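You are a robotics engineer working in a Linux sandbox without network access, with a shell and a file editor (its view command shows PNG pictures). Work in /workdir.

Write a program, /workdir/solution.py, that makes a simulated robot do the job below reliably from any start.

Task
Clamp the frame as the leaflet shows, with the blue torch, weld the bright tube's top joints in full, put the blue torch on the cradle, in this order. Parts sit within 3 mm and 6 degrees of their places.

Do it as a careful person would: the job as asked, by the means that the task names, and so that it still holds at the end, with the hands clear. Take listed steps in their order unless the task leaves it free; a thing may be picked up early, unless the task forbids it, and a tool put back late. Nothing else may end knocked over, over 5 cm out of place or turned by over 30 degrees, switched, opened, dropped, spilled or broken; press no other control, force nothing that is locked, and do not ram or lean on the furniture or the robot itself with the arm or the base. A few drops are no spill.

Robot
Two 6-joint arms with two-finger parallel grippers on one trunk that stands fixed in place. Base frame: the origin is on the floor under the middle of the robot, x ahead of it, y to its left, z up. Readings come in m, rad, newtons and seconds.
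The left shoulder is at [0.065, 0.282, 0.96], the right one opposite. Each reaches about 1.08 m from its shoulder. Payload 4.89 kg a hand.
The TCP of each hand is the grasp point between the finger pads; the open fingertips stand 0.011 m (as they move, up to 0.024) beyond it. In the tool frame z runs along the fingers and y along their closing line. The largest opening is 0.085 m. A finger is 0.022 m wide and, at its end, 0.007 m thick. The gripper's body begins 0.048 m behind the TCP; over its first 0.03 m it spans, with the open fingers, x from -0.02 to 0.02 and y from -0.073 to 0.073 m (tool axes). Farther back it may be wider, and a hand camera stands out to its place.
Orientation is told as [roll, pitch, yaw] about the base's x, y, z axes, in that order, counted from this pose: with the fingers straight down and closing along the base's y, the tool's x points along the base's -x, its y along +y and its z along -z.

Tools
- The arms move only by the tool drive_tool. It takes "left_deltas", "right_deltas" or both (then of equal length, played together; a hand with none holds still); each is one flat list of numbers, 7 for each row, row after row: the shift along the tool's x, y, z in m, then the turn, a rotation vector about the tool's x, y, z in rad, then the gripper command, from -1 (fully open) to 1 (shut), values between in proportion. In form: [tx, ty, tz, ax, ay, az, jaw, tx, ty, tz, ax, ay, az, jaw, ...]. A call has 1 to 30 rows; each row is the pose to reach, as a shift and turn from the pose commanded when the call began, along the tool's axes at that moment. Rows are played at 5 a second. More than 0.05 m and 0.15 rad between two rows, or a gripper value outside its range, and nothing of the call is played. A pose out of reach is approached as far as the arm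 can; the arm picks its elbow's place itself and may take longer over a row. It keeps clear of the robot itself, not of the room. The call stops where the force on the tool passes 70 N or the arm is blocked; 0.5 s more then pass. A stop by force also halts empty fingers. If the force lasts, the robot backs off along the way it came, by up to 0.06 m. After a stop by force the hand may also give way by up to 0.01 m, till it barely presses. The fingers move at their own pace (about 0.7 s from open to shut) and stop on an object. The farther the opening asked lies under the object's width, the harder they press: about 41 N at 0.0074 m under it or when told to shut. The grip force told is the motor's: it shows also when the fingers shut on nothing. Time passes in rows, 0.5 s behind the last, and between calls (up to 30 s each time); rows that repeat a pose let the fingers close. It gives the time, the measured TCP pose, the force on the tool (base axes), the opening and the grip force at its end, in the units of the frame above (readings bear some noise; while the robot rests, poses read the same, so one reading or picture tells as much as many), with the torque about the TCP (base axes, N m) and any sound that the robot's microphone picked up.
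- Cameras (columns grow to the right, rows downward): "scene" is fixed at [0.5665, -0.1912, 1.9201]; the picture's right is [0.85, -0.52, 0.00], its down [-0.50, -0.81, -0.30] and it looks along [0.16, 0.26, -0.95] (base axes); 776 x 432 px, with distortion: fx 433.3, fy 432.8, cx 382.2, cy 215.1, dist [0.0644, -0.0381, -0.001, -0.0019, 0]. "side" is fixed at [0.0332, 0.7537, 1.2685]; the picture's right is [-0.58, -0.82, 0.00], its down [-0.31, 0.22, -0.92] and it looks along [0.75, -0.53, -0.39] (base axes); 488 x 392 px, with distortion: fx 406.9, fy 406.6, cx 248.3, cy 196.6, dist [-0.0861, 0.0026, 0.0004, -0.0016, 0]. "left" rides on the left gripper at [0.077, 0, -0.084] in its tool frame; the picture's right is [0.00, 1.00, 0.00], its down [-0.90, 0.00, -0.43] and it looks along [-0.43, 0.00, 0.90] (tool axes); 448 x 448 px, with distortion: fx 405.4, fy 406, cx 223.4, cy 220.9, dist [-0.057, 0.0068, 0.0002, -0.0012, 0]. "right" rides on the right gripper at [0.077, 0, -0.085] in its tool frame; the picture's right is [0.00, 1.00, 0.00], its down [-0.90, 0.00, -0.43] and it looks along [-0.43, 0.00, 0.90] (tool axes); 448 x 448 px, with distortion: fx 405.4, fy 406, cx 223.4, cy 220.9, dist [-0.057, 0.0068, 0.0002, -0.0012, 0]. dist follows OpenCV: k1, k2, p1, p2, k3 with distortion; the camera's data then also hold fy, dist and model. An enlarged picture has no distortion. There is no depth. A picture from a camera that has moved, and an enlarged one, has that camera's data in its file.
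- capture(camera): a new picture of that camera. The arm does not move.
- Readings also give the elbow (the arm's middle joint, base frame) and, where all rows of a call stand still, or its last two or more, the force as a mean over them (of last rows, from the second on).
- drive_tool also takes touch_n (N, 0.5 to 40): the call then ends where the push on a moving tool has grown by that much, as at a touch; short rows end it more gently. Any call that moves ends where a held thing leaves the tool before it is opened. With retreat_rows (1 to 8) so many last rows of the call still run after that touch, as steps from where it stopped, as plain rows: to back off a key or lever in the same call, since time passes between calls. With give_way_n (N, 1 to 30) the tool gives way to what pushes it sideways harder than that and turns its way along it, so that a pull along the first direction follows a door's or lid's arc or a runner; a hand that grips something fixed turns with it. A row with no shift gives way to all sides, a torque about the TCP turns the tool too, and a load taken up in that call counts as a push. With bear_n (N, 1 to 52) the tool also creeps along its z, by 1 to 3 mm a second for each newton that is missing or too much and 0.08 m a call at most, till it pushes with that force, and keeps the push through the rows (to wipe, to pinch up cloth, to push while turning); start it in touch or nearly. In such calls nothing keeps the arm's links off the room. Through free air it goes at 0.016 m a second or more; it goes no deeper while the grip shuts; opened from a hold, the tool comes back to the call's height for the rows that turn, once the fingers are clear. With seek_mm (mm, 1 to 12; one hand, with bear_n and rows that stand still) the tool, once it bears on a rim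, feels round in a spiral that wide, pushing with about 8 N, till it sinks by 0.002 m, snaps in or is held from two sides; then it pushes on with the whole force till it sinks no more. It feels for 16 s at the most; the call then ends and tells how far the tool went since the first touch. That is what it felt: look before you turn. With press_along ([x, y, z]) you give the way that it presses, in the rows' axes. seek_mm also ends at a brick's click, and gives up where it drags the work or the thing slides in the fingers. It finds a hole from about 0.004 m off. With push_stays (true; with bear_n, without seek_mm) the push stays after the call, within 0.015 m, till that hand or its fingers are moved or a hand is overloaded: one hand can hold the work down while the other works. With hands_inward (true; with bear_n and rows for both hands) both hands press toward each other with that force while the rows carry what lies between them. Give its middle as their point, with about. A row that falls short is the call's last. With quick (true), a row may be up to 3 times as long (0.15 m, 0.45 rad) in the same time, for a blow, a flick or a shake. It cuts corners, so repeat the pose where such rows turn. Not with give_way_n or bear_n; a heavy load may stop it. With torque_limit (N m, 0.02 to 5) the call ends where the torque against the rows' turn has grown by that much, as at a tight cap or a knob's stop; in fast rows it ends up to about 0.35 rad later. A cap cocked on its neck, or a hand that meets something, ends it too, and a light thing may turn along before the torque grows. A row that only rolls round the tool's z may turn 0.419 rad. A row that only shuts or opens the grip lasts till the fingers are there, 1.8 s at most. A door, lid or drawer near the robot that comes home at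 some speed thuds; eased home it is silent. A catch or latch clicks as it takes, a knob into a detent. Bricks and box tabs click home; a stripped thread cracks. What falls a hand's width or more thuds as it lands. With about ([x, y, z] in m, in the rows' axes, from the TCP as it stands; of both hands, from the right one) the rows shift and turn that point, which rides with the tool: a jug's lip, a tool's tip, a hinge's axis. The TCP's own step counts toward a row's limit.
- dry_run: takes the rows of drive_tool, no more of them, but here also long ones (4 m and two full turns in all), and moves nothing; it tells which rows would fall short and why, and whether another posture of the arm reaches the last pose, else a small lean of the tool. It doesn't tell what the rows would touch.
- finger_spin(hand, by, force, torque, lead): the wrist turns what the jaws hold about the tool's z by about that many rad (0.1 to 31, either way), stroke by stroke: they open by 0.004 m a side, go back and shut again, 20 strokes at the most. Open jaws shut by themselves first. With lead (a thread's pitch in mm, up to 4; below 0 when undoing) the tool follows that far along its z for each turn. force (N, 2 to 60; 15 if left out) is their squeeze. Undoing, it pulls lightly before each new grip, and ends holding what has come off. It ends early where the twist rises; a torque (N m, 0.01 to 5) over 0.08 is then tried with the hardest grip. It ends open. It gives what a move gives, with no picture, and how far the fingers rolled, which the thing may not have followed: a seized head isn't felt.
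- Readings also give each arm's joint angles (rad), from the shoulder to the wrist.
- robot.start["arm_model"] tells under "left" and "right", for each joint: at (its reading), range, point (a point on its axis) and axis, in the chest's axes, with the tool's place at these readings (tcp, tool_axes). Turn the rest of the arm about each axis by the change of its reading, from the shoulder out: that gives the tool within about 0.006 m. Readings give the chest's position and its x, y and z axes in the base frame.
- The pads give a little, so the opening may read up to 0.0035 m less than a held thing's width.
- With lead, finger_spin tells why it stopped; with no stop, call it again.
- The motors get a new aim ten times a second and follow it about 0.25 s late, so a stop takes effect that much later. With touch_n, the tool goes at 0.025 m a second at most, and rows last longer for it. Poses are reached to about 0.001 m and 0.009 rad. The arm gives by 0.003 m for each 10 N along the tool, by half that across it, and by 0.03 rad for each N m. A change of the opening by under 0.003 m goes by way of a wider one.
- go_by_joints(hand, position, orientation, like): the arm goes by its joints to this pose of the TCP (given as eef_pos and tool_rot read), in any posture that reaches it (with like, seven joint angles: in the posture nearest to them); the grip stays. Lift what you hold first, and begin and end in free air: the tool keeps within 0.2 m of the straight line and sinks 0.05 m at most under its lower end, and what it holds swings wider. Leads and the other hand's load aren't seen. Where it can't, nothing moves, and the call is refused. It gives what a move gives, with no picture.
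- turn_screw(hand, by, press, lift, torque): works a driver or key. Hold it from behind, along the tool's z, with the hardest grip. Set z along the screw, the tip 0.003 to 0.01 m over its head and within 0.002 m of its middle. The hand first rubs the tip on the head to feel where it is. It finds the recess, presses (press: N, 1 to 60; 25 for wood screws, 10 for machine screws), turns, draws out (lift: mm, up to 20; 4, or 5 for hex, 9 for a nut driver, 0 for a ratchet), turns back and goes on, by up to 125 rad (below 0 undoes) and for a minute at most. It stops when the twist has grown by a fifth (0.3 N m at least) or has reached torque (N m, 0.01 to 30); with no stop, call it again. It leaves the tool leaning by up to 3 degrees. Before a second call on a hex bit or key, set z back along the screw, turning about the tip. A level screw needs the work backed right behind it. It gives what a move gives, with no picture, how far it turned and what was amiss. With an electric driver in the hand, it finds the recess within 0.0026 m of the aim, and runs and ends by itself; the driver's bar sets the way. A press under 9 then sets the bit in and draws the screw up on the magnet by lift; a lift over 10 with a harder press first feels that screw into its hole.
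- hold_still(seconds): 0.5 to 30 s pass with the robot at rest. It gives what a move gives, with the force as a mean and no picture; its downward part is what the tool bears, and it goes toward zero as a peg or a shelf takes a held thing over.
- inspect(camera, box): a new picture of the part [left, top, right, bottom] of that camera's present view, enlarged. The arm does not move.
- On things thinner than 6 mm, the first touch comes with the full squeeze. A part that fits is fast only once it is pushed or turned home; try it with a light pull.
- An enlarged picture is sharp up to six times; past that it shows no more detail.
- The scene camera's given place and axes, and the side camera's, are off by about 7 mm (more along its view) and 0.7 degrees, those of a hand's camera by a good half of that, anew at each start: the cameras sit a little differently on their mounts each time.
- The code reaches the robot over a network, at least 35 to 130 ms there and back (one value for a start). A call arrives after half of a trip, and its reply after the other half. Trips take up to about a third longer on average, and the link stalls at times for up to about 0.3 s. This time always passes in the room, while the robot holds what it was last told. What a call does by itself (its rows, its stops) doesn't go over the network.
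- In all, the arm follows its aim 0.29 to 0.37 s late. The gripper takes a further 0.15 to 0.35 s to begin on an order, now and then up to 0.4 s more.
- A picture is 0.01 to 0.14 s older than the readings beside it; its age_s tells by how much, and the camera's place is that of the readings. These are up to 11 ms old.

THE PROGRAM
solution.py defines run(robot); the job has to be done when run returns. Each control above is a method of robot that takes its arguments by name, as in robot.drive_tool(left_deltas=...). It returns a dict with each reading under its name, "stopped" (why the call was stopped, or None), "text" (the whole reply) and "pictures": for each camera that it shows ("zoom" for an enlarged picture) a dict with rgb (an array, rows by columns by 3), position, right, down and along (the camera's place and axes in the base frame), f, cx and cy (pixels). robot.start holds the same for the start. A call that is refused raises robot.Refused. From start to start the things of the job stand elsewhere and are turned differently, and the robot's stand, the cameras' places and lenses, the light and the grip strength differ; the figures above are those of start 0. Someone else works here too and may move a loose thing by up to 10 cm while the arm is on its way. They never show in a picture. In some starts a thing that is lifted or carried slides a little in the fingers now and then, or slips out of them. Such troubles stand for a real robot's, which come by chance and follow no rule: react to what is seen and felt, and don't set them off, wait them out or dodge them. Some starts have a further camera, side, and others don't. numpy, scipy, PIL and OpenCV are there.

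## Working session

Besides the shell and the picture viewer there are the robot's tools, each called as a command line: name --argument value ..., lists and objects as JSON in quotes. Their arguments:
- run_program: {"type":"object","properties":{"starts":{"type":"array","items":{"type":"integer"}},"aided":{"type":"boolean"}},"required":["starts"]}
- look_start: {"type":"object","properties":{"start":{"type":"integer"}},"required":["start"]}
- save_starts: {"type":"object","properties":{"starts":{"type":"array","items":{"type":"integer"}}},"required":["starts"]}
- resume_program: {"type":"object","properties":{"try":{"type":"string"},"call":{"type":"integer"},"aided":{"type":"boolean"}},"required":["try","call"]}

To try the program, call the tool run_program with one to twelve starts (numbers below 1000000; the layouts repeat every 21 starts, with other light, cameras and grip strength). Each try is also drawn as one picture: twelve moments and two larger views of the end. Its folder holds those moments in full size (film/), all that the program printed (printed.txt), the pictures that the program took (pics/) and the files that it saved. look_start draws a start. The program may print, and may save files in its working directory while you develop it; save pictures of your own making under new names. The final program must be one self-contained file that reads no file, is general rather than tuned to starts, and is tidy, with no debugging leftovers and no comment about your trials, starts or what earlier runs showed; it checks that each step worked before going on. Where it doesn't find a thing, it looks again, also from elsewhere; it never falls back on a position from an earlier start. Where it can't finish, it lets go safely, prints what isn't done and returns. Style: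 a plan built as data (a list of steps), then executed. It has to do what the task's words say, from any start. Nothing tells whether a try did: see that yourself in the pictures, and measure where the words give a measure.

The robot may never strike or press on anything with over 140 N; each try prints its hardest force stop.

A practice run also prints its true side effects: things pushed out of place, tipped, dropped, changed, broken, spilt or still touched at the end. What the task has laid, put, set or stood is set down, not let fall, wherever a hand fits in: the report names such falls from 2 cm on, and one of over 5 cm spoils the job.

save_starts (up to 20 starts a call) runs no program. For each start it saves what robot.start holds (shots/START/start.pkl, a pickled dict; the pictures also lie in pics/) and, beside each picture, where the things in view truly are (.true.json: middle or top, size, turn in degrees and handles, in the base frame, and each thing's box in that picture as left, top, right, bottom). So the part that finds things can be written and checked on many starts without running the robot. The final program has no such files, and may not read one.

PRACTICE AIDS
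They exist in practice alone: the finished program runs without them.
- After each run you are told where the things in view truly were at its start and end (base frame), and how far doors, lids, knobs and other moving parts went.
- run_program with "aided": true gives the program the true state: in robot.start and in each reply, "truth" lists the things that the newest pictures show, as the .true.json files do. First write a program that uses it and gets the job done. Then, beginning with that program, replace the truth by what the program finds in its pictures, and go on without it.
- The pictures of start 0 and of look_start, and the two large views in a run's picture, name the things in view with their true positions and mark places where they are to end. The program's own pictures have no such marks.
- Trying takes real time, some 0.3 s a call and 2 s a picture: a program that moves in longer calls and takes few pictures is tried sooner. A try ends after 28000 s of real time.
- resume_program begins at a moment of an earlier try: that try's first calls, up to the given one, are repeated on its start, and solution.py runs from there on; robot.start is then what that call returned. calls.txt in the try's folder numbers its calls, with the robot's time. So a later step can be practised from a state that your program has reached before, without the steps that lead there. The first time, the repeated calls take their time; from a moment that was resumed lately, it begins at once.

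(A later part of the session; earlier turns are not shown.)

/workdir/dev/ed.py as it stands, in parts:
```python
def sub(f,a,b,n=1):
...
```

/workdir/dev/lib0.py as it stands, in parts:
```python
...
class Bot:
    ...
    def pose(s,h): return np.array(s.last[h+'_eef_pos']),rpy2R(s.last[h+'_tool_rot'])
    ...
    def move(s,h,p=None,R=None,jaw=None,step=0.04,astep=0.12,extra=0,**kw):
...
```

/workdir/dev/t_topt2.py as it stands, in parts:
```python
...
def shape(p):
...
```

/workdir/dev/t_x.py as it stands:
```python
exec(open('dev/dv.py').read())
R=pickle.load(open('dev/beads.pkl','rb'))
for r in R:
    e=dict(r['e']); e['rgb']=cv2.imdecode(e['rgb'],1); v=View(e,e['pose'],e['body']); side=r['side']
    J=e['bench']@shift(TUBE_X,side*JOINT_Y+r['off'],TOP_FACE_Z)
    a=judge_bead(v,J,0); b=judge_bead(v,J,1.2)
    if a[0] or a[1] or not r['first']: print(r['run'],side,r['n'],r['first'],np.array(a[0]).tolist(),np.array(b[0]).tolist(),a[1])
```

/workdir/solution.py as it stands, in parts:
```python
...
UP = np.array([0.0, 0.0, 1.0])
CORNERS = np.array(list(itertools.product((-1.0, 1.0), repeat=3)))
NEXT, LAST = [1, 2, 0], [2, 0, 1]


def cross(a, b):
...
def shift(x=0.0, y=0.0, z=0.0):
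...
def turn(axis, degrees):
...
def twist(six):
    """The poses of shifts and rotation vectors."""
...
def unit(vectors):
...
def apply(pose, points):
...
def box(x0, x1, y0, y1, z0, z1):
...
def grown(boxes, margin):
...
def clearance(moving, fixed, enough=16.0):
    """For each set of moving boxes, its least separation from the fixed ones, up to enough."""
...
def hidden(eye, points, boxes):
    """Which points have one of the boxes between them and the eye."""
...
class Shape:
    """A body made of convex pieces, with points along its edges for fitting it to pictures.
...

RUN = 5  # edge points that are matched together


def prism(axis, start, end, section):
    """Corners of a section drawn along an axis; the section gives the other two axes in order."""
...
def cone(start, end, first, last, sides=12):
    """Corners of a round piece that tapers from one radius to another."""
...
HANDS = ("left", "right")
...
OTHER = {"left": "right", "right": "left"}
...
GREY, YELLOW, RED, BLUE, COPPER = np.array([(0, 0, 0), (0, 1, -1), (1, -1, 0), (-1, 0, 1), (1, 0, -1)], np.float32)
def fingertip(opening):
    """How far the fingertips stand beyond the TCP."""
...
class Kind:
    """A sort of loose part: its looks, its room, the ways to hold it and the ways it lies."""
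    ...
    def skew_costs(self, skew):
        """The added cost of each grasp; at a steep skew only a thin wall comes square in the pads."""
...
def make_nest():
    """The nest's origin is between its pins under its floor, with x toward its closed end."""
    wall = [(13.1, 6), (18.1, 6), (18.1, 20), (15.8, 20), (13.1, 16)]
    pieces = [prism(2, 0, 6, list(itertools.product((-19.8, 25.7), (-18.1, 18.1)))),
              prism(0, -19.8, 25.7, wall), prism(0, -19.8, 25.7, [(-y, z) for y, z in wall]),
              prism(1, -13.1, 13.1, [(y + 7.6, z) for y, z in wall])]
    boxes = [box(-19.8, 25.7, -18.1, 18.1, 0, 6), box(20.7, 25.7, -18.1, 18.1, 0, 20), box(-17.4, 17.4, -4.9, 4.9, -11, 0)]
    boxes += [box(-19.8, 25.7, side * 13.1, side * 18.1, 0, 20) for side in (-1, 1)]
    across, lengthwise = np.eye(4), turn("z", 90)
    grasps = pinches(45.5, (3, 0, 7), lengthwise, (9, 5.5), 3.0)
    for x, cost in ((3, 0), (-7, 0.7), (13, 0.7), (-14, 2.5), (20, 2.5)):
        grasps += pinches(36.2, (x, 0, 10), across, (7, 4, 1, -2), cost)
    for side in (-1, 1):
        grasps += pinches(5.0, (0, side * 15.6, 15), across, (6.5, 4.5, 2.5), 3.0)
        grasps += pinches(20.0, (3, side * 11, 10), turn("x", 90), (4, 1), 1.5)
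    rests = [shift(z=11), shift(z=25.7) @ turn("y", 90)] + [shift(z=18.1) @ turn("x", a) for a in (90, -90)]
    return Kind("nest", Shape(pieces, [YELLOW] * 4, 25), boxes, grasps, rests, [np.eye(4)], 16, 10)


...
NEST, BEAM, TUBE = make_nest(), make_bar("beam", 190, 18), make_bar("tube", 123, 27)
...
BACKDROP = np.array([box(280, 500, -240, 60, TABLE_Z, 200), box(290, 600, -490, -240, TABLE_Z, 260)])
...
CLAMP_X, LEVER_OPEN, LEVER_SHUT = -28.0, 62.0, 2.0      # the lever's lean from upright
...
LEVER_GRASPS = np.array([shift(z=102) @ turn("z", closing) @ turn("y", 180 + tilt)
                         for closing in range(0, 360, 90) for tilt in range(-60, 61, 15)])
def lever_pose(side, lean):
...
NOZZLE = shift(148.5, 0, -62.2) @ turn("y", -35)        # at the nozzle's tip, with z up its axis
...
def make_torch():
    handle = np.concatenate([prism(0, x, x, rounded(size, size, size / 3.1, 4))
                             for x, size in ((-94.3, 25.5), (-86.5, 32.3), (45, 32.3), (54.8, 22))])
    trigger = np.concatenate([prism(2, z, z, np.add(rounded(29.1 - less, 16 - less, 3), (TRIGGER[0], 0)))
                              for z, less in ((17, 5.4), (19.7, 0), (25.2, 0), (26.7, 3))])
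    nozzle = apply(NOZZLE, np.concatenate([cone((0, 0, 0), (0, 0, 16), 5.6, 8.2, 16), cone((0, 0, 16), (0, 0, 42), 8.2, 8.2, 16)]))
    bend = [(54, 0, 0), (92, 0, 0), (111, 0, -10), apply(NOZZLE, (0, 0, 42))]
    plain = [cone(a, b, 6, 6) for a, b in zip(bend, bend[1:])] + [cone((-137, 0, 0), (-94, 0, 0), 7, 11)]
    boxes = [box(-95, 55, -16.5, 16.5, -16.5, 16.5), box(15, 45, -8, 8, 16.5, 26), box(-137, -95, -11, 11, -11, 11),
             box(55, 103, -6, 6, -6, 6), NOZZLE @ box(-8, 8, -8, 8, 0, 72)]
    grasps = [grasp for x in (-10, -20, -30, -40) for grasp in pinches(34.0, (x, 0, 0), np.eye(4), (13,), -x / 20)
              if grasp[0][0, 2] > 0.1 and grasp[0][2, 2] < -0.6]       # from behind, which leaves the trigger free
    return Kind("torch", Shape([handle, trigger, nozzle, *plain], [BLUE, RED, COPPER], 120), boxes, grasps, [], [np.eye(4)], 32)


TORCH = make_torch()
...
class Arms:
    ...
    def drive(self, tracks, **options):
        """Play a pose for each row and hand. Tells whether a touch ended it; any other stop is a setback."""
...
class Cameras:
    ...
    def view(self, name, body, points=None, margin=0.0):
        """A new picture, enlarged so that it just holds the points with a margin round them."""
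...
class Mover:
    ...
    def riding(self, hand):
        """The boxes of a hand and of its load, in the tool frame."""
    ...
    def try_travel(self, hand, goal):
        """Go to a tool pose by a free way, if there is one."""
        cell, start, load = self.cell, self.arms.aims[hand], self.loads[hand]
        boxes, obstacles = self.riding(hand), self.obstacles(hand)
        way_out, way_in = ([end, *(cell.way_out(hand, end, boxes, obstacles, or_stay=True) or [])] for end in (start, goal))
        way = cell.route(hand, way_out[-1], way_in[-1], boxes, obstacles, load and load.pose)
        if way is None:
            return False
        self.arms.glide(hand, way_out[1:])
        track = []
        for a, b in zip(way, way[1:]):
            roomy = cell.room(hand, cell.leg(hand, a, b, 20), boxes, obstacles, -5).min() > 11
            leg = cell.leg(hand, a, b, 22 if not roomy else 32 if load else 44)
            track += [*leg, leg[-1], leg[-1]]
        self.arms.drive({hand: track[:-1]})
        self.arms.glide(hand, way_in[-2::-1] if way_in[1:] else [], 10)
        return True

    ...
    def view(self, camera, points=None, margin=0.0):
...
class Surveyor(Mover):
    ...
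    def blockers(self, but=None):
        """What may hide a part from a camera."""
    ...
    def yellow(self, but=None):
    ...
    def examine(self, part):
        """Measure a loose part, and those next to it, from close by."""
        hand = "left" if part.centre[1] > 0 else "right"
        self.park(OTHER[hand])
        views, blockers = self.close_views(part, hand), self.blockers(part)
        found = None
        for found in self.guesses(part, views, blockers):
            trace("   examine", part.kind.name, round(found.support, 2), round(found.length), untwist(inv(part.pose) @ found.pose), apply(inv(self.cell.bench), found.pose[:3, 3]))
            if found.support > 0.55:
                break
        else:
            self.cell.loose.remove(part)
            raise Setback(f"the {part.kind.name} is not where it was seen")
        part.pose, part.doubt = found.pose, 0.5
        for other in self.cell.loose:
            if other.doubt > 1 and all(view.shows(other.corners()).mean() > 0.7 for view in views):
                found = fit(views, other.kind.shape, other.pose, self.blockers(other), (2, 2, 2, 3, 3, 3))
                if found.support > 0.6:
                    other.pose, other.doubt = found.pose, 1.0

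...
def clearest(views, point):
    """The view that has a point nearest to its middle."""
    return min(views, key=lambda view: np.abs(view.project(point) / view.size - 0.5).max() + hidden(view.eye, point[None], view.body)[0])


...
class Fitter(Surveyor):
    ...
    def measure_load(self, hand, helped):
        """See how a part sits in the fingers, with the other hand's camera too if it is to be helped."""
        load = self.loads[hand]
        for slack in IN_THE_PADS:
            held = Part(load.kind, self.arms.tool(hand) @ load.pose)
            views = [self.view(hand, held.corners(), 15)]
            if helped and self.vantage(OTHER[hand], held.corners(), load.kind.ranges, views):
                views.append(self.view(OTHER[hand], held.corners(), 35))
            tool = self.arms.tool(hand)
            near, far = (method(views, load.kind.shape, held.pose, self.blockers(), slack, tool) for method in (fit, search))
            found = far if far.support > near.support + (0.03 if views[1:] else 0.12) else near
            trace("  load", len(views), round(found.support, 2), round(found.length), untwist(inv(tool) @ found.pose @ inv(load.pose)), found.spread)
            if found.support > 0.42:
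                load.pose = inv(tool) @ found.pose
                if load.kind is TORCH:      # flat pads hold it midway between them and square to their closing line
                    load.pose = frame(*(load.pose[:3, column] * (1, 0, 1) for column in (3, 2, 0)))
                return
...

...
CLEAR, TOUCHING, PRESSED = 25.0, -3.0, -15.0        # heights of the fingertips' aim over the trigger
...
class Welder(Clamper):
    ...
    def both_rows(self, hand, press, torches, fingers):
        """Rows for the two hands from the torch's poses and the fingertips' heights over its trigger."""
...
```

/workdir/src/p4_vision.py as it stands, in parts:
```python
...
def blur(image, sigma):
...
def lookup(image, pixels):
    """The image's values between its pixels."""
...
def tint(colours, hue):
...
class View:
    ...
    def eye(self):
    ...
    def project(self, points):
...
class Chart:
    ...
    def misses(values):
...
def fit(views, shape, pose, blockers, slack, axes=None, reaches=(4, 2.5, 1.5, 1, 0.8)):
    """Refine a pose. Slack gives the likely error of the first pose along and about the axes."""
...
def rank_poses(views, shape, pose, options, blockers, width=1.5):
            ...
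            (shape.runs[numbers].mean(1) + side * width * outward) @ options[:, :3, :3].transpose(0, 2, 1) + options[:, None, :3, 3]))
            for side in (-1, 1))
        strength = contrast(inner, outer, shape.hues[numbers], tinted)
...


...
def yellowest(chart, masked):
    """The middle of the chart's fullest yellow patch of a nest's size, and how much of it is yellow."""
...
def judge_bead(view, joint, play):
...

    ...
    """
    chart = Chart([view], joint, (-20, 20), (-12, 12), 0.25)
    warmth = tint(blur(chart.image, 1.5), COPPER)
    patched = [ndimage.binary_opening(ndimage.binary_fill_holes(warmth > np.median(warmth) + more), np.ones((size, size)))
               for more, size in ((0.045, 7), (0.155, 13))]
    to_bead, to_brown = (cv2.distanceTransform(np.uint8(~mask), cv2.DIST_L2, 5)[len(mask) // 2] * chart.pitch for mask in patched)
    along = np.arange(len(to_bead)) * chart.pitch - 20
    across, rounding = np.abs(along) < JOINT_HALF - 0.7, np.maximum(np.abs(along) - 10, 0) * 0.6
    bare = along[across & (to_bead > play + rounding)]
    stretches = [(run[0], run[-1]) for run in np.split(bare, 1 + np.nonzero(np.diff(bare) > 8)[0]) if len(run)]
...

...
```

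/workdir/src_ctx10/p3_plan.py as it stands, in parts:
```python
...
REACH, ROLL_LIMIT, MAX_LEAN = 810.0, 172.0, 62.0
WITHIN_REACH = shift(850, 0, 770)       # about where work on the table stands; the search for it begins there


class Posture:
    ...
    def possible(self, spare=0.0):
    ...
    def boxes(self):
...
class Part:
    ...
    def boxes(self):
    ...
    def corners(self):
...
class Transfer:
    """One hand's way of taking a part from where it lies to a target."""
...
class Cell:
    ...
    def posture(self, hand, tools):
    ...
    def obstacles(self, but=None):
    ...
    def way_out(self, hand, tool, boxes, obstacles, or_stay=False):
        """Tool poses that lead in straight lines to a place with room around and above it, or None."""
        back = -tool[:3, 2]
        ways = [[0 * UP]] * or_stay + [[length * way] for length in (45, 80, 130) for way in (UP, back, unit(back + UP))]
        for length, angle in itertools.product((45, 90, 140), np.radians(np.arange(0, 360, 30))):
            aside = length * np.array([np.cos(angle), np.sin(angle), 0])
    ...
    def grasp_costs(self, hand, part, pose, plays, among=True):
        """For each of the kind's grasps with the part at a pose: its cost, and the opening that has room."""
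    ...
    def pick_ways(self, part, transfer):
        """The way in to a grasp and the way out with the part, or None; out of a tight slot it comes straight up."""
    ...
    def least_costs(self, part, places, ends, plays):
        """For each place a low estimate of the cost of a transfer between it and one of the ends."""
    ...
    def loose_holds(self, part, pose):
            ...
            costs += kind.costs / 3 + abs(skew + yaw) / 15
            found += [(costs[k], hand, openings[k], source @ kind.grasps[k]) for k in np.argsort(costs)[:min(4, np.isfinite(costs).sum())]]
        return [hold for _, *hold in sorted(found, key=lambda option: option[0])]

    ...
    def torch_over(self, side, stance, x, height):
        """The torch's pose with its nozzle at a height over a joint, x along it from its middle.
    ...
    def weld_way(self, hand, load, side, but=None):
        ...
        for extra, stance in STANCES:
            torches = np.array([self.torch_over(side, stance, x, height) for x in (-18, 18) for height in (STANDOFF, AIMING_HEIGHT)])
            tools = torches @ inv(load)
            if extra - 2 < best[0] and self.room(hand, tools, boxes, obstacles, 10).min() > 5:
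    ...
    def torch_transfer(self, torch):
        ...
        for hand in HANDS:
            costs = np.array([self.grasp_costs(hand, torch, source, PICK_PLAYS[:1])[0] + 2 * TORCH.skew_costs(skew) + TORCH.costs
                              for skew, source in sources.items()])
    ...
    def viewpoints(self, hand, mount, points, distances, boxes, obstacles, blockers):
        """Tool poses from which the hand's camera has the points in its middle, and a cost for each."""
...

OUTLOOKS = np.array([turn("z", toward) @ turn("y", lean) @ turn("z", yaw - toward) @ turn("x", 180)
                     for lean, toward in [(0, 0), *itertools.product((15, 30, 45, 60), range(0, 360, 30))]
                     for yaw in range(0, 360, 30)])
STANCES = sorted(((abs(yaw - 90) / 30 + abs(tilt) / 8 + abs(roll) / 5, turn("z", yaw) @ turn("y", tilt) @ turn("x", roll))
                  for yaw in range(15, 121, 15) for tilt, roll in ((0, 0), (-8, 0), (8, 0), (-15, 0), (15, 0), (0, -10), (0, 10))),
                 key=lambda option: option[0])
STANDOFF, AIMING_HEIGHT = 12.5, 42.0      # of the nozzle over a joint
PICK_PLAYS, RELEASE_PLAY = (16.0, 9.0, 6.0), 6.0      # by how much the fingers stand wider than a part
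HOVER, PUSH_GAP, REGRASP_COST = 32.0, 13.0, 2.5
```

```bash
cd /workdir && rm -rf src_ctx11a && cp -r src src_ctx11a && cat > /tmp/e.py <<'EOF'
exec(open('dev/ed.py').read())
R={
('p1_geom',133):'''    near = np.abs(centres[sets] - places[others, None]) < spans[sets] + sizes[others, None]
    pairs, members = np.nonzero(near.all(-1))''',
('p2_things',76):'''    boxes = [box(-19.8, 25.7, -18.1, 18.1, 0, 6), box(20.7, 25.7, -18.1, 18.1, 0, 20),
             box(-17.4, 17.4, -4.9, 4.9, -11, 0)]''',
('p2_things',156):'''    nozzle = apply(NOZZLE, np.concatenate([cone((0, 0, 0), (0, 0, 16), 5.6, 8.2, 16),
                                           cone((0, 0, 16), (0, 0, 42), 8.2, 8.2, 16)]))''',
('p2_things',163):'''    shape = Shape([handle, trigger, nozzle, *plain], [BLUE, RED, COPPER], 120)
    return Kind("torch", shape, boxes, grasps, [], [np.eye(4)], 32)''',
('p3_plan',176):'''        ways = [[0 * UP]] * or_stay
        ways += [[length * way] for length in (45, 80, 130) for way in (UP, back, unit(back + UP))]''',
('p3_plan',303):'''        """A rough cost of taking a part to a goal, to rank the parts of a kind; one that lies on it comes first."""''',
('p3_plan',306):'''        sources = [(part.pose @ s, 0) for s in part.kind.symmetries if (part.pose @ s)[2, 2] > 0.7]
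        direct = self.least_costs(part, goals, sources, PICK_PLAYS)''',
('p3_plan',344):'''        stages = moves[:, None] * np.linspace(0.1, 1, 10)[:, None]
        tracks = centre @ twist(stages.reshape(-1, 6)).reshape(-1, 10, 4, 4) @ inv(centre)''',
('p3_plan',348):'''        room = clearance(boxes[:, -1:], others, 30)
        costs = reach + norm(moves[:, :2], axis=1) / 100 + np.abs(moves[:, 5]) / 60 - room / 10''',
('p3_plan',361):'''            found += [(costs[k], hand, openings[k], source @ kind.grasps[k])
                      for k in np.argsort(costs)[:min(4, np.isfinite(costs).sum())]]''',
('p3_plan',365):'''        """Shut fingertips behind a part, as (hand, opening, tool pose), where a track runs along one of its axes."""''',
('p3_plan',374):'''        """How to drag or push a part to where it can be lifted: hand, opening, way in, tool poses and its end pose."""''',
('p3_plan',405):'''                rolls = self.posture(hand, tools).roll
                costs += np.where(room > 3, 1 + tools[:, 2, 2] + np.abs(rolls) / 900 - room / 50, np.inf)''',
('p3_plan',406):'''            options += [(costs[k], hand, LEVER_GRASPS[k], tools[k]) for k in np.nonzero(np.isfinite(costs))[0]]''',
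('p3_plan',429):'''        corners = np.array([(x, y, fingertip(0)) for x in (-11, 11) for y in (-7, 7)])
        tips = corners @ tools[:, :3, :3].transpose(0, 2, 1)''',
('p3_plan',445):'''            torches = np.array([self.torch_over(side, stance, x, height)
                                for x in (-18, 18) for height in (STANDOFF, AIMING_HEIGHT)])''',
('p3_plan',450):'''                reached = self.posture(OTHER[hand], torches[:, None] @ presses).possible(10).all(0)
                costs += np.where(reached, extra, np.inf)''',
('p3_plan',458):'''            costs = np.array([self.grasp_costs(hand, torch, source, PICK_PLAYS[:1])[0] + 2 * TORCH.skew_costs(skew)''',
('p3_plan',459):'''                              + TORCH.costs for skew, source in sources.items()])''',
('p3_plan',460):'''            best_sources = np.array([*sources.values()])[costs.argmin(0)]
            for grasp, width, cost, source in zip(TORCH.grasps, TORCH.widths, costs.min(0), best_sources):''',
('p3_plan',464):'''                    opening = width + PICK_PLAYS[0]
                    options.append(Transfer(cost, hand, grasp, width, opening, torch.pose, source, source))''',
('p3_plan',465):'''        options.sort(key=lambda option: option.cost)
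        return next((transfer for transfer in options if self.pick_ways(torch, transfer)), None)''',
('p3_plan',476):'''        rolls = self.posture(hand, tools).roll
        return tools, 8 * covered + 2 * (1 + tools[:, 2, 2]) + (rolls / 200) ** 2 + ranges / 150''',
('p3_plan',482):'''STANCES = sorted(((abs(yaw - 90) / 30 + abs(tilt) / 8 + abs(roll) / 5,
                   turn("z", yaw) @ turn("y", tilt) @ turn("x", roll))''',
('p3_plan',483):'''                  for yaw in range(15, 121, 15)
                  for tilt, roll in ((0, 0), (-8, 0), (8, 0), (-15, 0), (15, 0), (0, -10), (0, 10))),''',
('p4_vision',131):'''    bench = shift(*centre) @ turn("z", np.angle(scale, deg=True))
    return numbers, view.project(spots[misses.argmin(1)[numbers]]), bench''',
('p4_vision',230):'''        runs, turns, places = shape.runs[numbers].mean(1), options[:, :3, :3].transpose(0, 2, 1), options[:, :3, 3]''',
('p4_vision',231):'''        inner, outer = (lookup(image, view.project((runs + side * width * outward) @ turns + places[:, None]))''',
('p4_vision',232):'''                        for side in (-1, 1))''',
('p4_vision',251):'''        gaps = [norm(apply(option, shape.corners) - apply(start, shape.corners), axis=1).max() for start in starts]
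        if len(starts) < 4 and min(gaps) > 3:''',
('p4_vision',298):'''            spots = (self.view.project(points) - self.middle) * self.scale + half
            return cv2.convexHull((spots * 8).astype(np.int32))''',
('p4_vision',384):'''        top = shift(*chart.point(cell) - chart.pose[:3, 3]) @ chart.pose @ turn("z", angle)
        found.append((score, top @ shift(z=-12.5)))''',
('p4_vision',417):'''    """The pose of a torch whose handle, the largest blue patch, lies level in the chart; the trigger is in front."""''',
('p4_vision',434):'''    warmth = tint(blur(chart.image, 1.5), COPPER)

    def from_seam(more, size):
        mask = ndimage.binary_fill_holes(warmth > np.median(warmth) + more)
        mask = ndimage.binary_opening(mask, np.ones((size, size)))
        return cv2.distanceTransform(np.uint8(~mask), cv2.DIST_L2, 5)[len(mask) // 2] * chart.pitch
''',
('p4_vision',435):'''    to_bead, to_brown = from_seam(0.045, 7), from_seam(0.155, 13)''',
('p4_vision',436):None,('p4_vision',437):None,
('p5_robot',69):'''        """Note a hand's new aim. What a free tool is off it counts as sag; less so after a fast, scattering move."""''',
('p5_robot',112):'''            wanted = np.ptp(pixels, axis=0) / 2 + margin * lens["f"] / depths.mean()
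            half = size * np.clip((wanted / size).max(), 1 / 12, 0.5)''',
('p6_move',30):'''        way_out, way_in = ([end, *(cell.way_out(hand, end, boxes, obstacles, or_stay=True) or [])]
                           for end in (start, goal))''',
('p6_move',69):'''        boxes, obstacles = self.riding(hand), self.obstacles(hand)
        tools, costs = self.cell.viewpoints(hand, mount, points, distances, boxes, obstacles, blockers)''',
('p6_move',75):'''        wanted, cheap = (self.cell.posture(hand, start).roll, 200) if roll is None else (roll, 20)
        costs += np.abs(rolls - wanted) / cheap''',
('p7_survey',122):'''        spotters = {TORCH: self.spot_torch, NEST: self.spot_nest, TUBE: self.spot_bar, BEAM: self.spot_bar}
        for kind, spot in spotters.items():''',
('p7_survey',143):'''        masked = np.concatenate([grown(self.yellow(), 3), self.cell.bench @ BACKDROP, self.cell.leaflet])
        point, share = yellowest(chart, masked)''',
('p7_survey',208):'''    return min(views, key=lambda view: np.abs(view.project(point) / view.size - 0.5).max()
               + hidden(view.eye, point[None], view.body)[0])''',
('p8_fit',5):'''# A held part's slack in the tool's axes, where it sits firm and where it has slid.
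IN_THE_PADS = ((4, 0.5, 4, 0.7, 6, 0.7), (10, 0.5, 8, 0.7, 14, 0.7))''',
('p8_fit',57):'''        near = [hand for hand in HANDS if norm(self.arms.aims[hand][:3, 3] - part.centre) < 450]
        views = [self.view(hand, part.corners(), 20) for hand in near]''',
('p8_fit',121):'''            near, far = (method(views, load.kind.shape, held.pose, self.blockers(), slack, tool)
                         for method in (fit, search))''',
('p8_fit',199):'''        """Forget a load that has slipped out, and put down any but the torch that a failed attempt left in a hand."""''',
('p8a_clamp',41):'''                leans = np.linspace(lean, LEVER_SHUT - 2.5, 28)
                swing = [cell.bench @ lever_pose(side, passing) @ grasp for passing in leans]''',
('p8b_weld',10):'''BEAD_PLAYS = (0.0, 1.2, 1.2)        # how far the bead may stay off the seam after each pass; more would overheat it''',
('p8b_weld',32):'''            slack = (1.5, 1, 0.5, 1, 1, 1)
            found = fit(views, TUBE.shape, tube.pose, self.blockers(tube), slack, tube.pose, (2, 1.5, 1, 0.8))''',
('p8b_weld',111):'''        slack = (1.5, 0.7, 1.5, 0.5, 0.7, 0.5)
        found = fit([look, *views], TORCH.shape, tool @ load.pose, self.blockers(), slack, tool, (2, 1.5, 1, 0.8))''',
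('p8b_weld',159):'''                fingers = [10, TOUCHING, depth, depth, TOUCHING, 10, CLEAR]
                self.arms.drive(self.both_rows(hand, press, [torch] * len(fingers), fingers))''',
}
for f in {k[0] for k in R}:
    L=open(f'src/{f}.py').read().split('\n')
    for (g,n),new in R.items():
        if g==f: L[n-1]=new
    open(f'src/{f}.py','w').write('\n'.join(l for l in L if l is not None))
sub('p7_survey','        found = None\n        for found in self.guesses','        for found in self.guesses')
sub('p1_geom','\n\nRUN = 5  # edge points that are matched together\n','')
sub('p1_geom','NEXT, LAST = [1, 2, 0], [2, 0, 1]\n','NEXT, LAST = [1, 2, 0], [2, 0, 1]\nRUN = 5     # edge points that are matched together\n')
s=open('src/p3_plan.py').read(); i=s.index('\n\nOUTLOOKS = '); tail=s[i:].strip('\n'); s=s[:i]
s=s.replace("the search for it begins there\n","the search for it begins there\n"+'\n'.join(tail.split('\n')[-2:])+'\n\n# Attitudes of a hand, and of the nozzle over a joint with their costs.\n'+'\n'.join(tail.split('\n')[:-2])+'\n')
open('src/p3_plan.py','w').write(s)
EOF
python3 /tmp/e.py; diff -r src_ctx11a src | grep -v "^---" | cut -c1-150 | head -330 | grep -A14 "p4_vision\|p1_geom" | head -5; sed -n 1,24p src/p3_plan.py; sed -n '/^def rank_poses/,/^def slide_in/p;/^def judge_bead/,/^def leaflet/p' src/p4_vision.py; sed -n '/def torch_transfer/,$p' src/p3_plan.py; ./build.sh; awk 'length($0)>120' solution.py; timeout 200 python3 dev/t_x.py
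```

```text
diff -r src_ctx11a/p1_geom.py src/p1_geom.py
28a29
> RUN = 5     # edge points that are matched together
133c134,135
<     pairs, members = np.nonzero((np.abs(centres[sets] - places[others, None]) < spans[sets] + sizes[others, None]).all(-1))


# ---------------------------------------------------------------------------------------- planning

REACH, ROLL_LIMIT, MAX_LEAN = 810.0, 172.0, 62.0
WITHIN_REACH = shift(850, 0, 770)       # about where work on the table stands; the search for it begins there
PICK_PLAYS, RELEASE_PLAY = (16.0, 9.0, 6.0), 6.0      # by how much the fingers stand wider than a part
HOVER, PUSH_GAP, REGRASP_COST = 32.0, 13.0, 2.5

# Attitudes of a hand, and of the nozzle over a joint with their costs.
OUTLOOKS = np.array([turn("z", toward) @ turn("y", lean) @ turn("z", yaw - toward) @ turn("x", 180)
                     for lean, toward in [(0, 0), *itertools.product((15, 30, 45, 60), range(0, 360, 30))]
                     for yaw in range(0, 360, 30)])
STANCES = sorted(((abs(yaw - 90) / 30 + abs(tilt) / 8 + abs(roll) / 5,
                   turn("z", yaw) @ turn("y", tilt) @ turn("x", roll))
                  for yaw in range(15, 121, 15)
                  for tilt, roll in ((0, 0), (-8, 0), (8, 0), (-15, 0), (15, 0), (0, -10), (0, 10))),
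                 key=lambda option: option[0])
STANDOFF, AIMING_HEIGHT = 12.5, 42.0      # of the nozzle over a joint


class Posture:
    """Where an arm's joints stand for tool poses, with the elbow up."""

def rank_poses(views, shape, pose, options, blockers, width=1.5):
    """Poses near a pose, sorted by how well the views bear out the shape's edges there."""
    total = np.zeros(len(options))
    for view in views:
        numbers, outward, tinted = edge_runs(view, shape, pose, blockers)
        image = blur(view.image, max(0.5 * width / view.pixel_size(pose[:3, 3]), 0.6))
        runs, turns, places = shape.runs[numbers].mean(1), options[:, :3, :3].transpose(0, 2, 1), options[:, :3, 3]
        inner, outer = (lookup(image, view.project((runs + side * width * outward) @ turns + places[:, None]))
                        for side in (-1, 1))
        strength = contrast(inner, outer, shape.hues[numbers], tinted)
        weights = shape.lengths[numbers] * np.where(np.abs(shape.along[numbers, 0]) < 0.5, 2, 1) * (1 + 2 * tinted)
        total += (strength / (strength + 2)) @ weights
    return options[np.argsort(-total)]


def search(views, shape, pose, blockers, slack, axes=None):
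    """Fit a shape whose pose may be off by up to about twice the slack."""
    middle = shift(*apply(pose, shape.middle))
    middle[:3, :3] = np.eye(3) if axes is None else axes[:3, :3]
    steps = np.repeat([1.5, np.degrees(1.5 / shape.radius)], 3)
    counts = np.minimum(2 * (slack / steps), 8).astype(int) * (slack > steps)
    while np.prod(2 * counts + 1) > 6000:
        counts[counts.argmax()] -= 1
    grids = [np.linspace(-2 * s, 2 * s, 2 * count + 1) if count else [0] for s, count in zip(slack, counts)]
    options = middle @ twist(np.array(list(itertools.product(*grids)))) @ inv(middle) @ pose
    starts = [pose]
    for option in rank_poses(views, shape, pose, options, blockers)[:60]:
        gaps = [norm(apply(option, shape.corners) - apply(start, shape.corners), axis=1).max() for start in starts]
        if len(starts) < 4 and min(gaps) > 3:
            starts.append(option)
    return max((fit(views, shape, start, blockers, slack, axes, (2.5, 1.5, 1, 0.8)) for start in starts),
               key=lambda found: found.support)


def slide_in_pads(earlier, view, shape, tool, held):
def judge_bead(view, joint, play):
    """The ends of each stretch of a joint that no bead comes within the play of, and whether it is dull brown anywhere.

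    A sound bead is a little warmer in colour than the steel, a spoilt one much warmer.
    """
    chart = Chart([view], joint, (-20, 20), (-12, 12), 0.25)
    warmth = tint(blur(chart.image, 1.5), COPPER)

    def from_seam(more, size):
        mask = ndimage.binary_fill_holes(warmth > np.median(warmth) + more)
        mask = ndimage.binary_opening(mask, np.ones((size, size)))
        return cv2.distanceTransform(np.uint8(~mask), cv2.DIST_L2, 5)[len(mask) // 2] * chart.pitch

    to_bead, to_brown = from_seam(0.045, 7), from_seam(0.155, 13)
    along = np.arange(len(to_bead)) * chart.pitch - 20
    across, rounding = np.abs(along) < JOINT_HALF - 0.7, np.maximum(np.abs(along) - 10, 0) * 0.6
    bare = along[across & (to_bead > play + rounding)]
    stretches = [(run[0], run[-1]) for run in np.split(bare, 1 + np.nonzero(np.diff(bare) > 8)[0]) if len(run)]
    return stretches, to_brown[across].min() < 2.5


def leaflet_foot(chart):
    def torch_transfer(self, torch):
        """The best way to take the torch so that both joints can be welded, or None."""
        options, sources = [], {skew: TORCH.rocked(torch.pose, skew) for skew in SQUARE + SLIGHT}
        for hand in HANDS:
            costs = np.array([self.grasp_costs(hand, torch, source, PICK_PLAYS[:1])[0] + 2 * TORCH.skew_costs(skew)
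                              + TORCH.costs for skew, source in sources.items()])
            best_sources = np.array([*sources.values()])[costs.argmin(0)]
            for grasp, width, cost, source in zip(TORCH.grasps, TORCH.widths, costs.min(0), best_sources):
                for side in (-1, 1):
                    cost += self.weld_way(hand, inv(grasp), side, torch)[0] if cost < np.inf else 0
                if cost < np.inf:
                    opening = width + PICK_PLAYS[0]
                    options.append(Transfer(cost, hand, grasp, width, opening, torch.pose, source, source))
        options.sort(key=lambda option: option.cost)
        return next((transfer for transfer in options if self.pick_ways(torch, transfer)), None)

    def viewpoints(self, hand, mount, points, distances, boxes, obstacles, blockers):
        """Tool poses from which the hand's camera has the points in its middle, and a cost for each."""
        target = points.mean(0)
        cameras = np.tile(OUTLOOKS @ mount, (len(distances), 1, 1))
        tools, ranges = np.tile(OUTLOOKS, (len(distances), 1, 1)), np.repeat(distances, len(OUTLOOKS))
        tools[:, :3, 3] = target - ranges[:, None] * cameras[:, :3, 2] - cameras[:, :3, 3]
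        free = self.room(hand, tools, boxes, obstacles, 8) > 15
        tools, ranges = tools[free], ranges[free]
        covered = np.array([hidden(eye, points, blockers).mean() for eye in (tools @ mount)[:, :3, 3]])
        rolls = self.posture(hand, tools).roll
        return tools, 8 * covered + 2 * (1 + tools[:, 2, 2]) + (rolls / 200) ** 2 + ranges / 150
026_start11 -1 137 True [[-11.75, 11.75]] [[-11.25, 11.75]] False
026_start11 -1 145 False [] [] False
032_start70 1 109 True [[-10.25, 11.0]] [[-8.25, -4.75]] False
032_start70 1 117 False [[-1.0, 10.25]] [] False
032_start71 1 107 True [[-11.75, 11.75]] [[-11.75, 11.75]] False
032_start71 1 115 False [] [] False
037_start74 -1 149 True [[-11.75, 4.25]] [] False
037_start74 -1 157 False [] [] False
037_start74 -1 165 False [] [] False
037_start74 -1 179 False [] [] True
037_start78 -1 131 True [[2.75, 11.75]] [[4.0, 11.75]] False
037_start78 -1 139 False [] [] False
```

```bash
cd /workdir && cat > /tmp/e.py <<'EOF'
exec(open('dev/ed.py').read())
sub('p3_plan','STANDOFF, AIMING_HEIGHT = 12.5, 42.0      # of the nozzle over a joint\n','')
sub('p3_plan','HOVER, PUSH_GAP, REGRASP_COST = 32.0, 13.0, 2.5\n','HOVER, PUSH_GAP, REGRASP_COST = 32.0, 13.0, 2.5\nSTANDOFF, AIMING_HEIGHT = 12.5, 42.0      # of the nozzle over a joint\n')
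EOF
python3 /tmp/e.py; tail -c 200 src/p3_plan.py | od -c | tail -3; for f in src/*.py; do [ -n "$(tail -c1 $f)" ] && echo "no newline $f"; done; ./build.sh dev/log.py dev/main.py; df -h /workdir | tail -1
```

```text
0000260   0   0   )       *   *       2       +       r   a   n   g   e
0000300   s       /       1   5   0  \n
0000310
/dev/vda        252G  6.9G   75G   9% /
```

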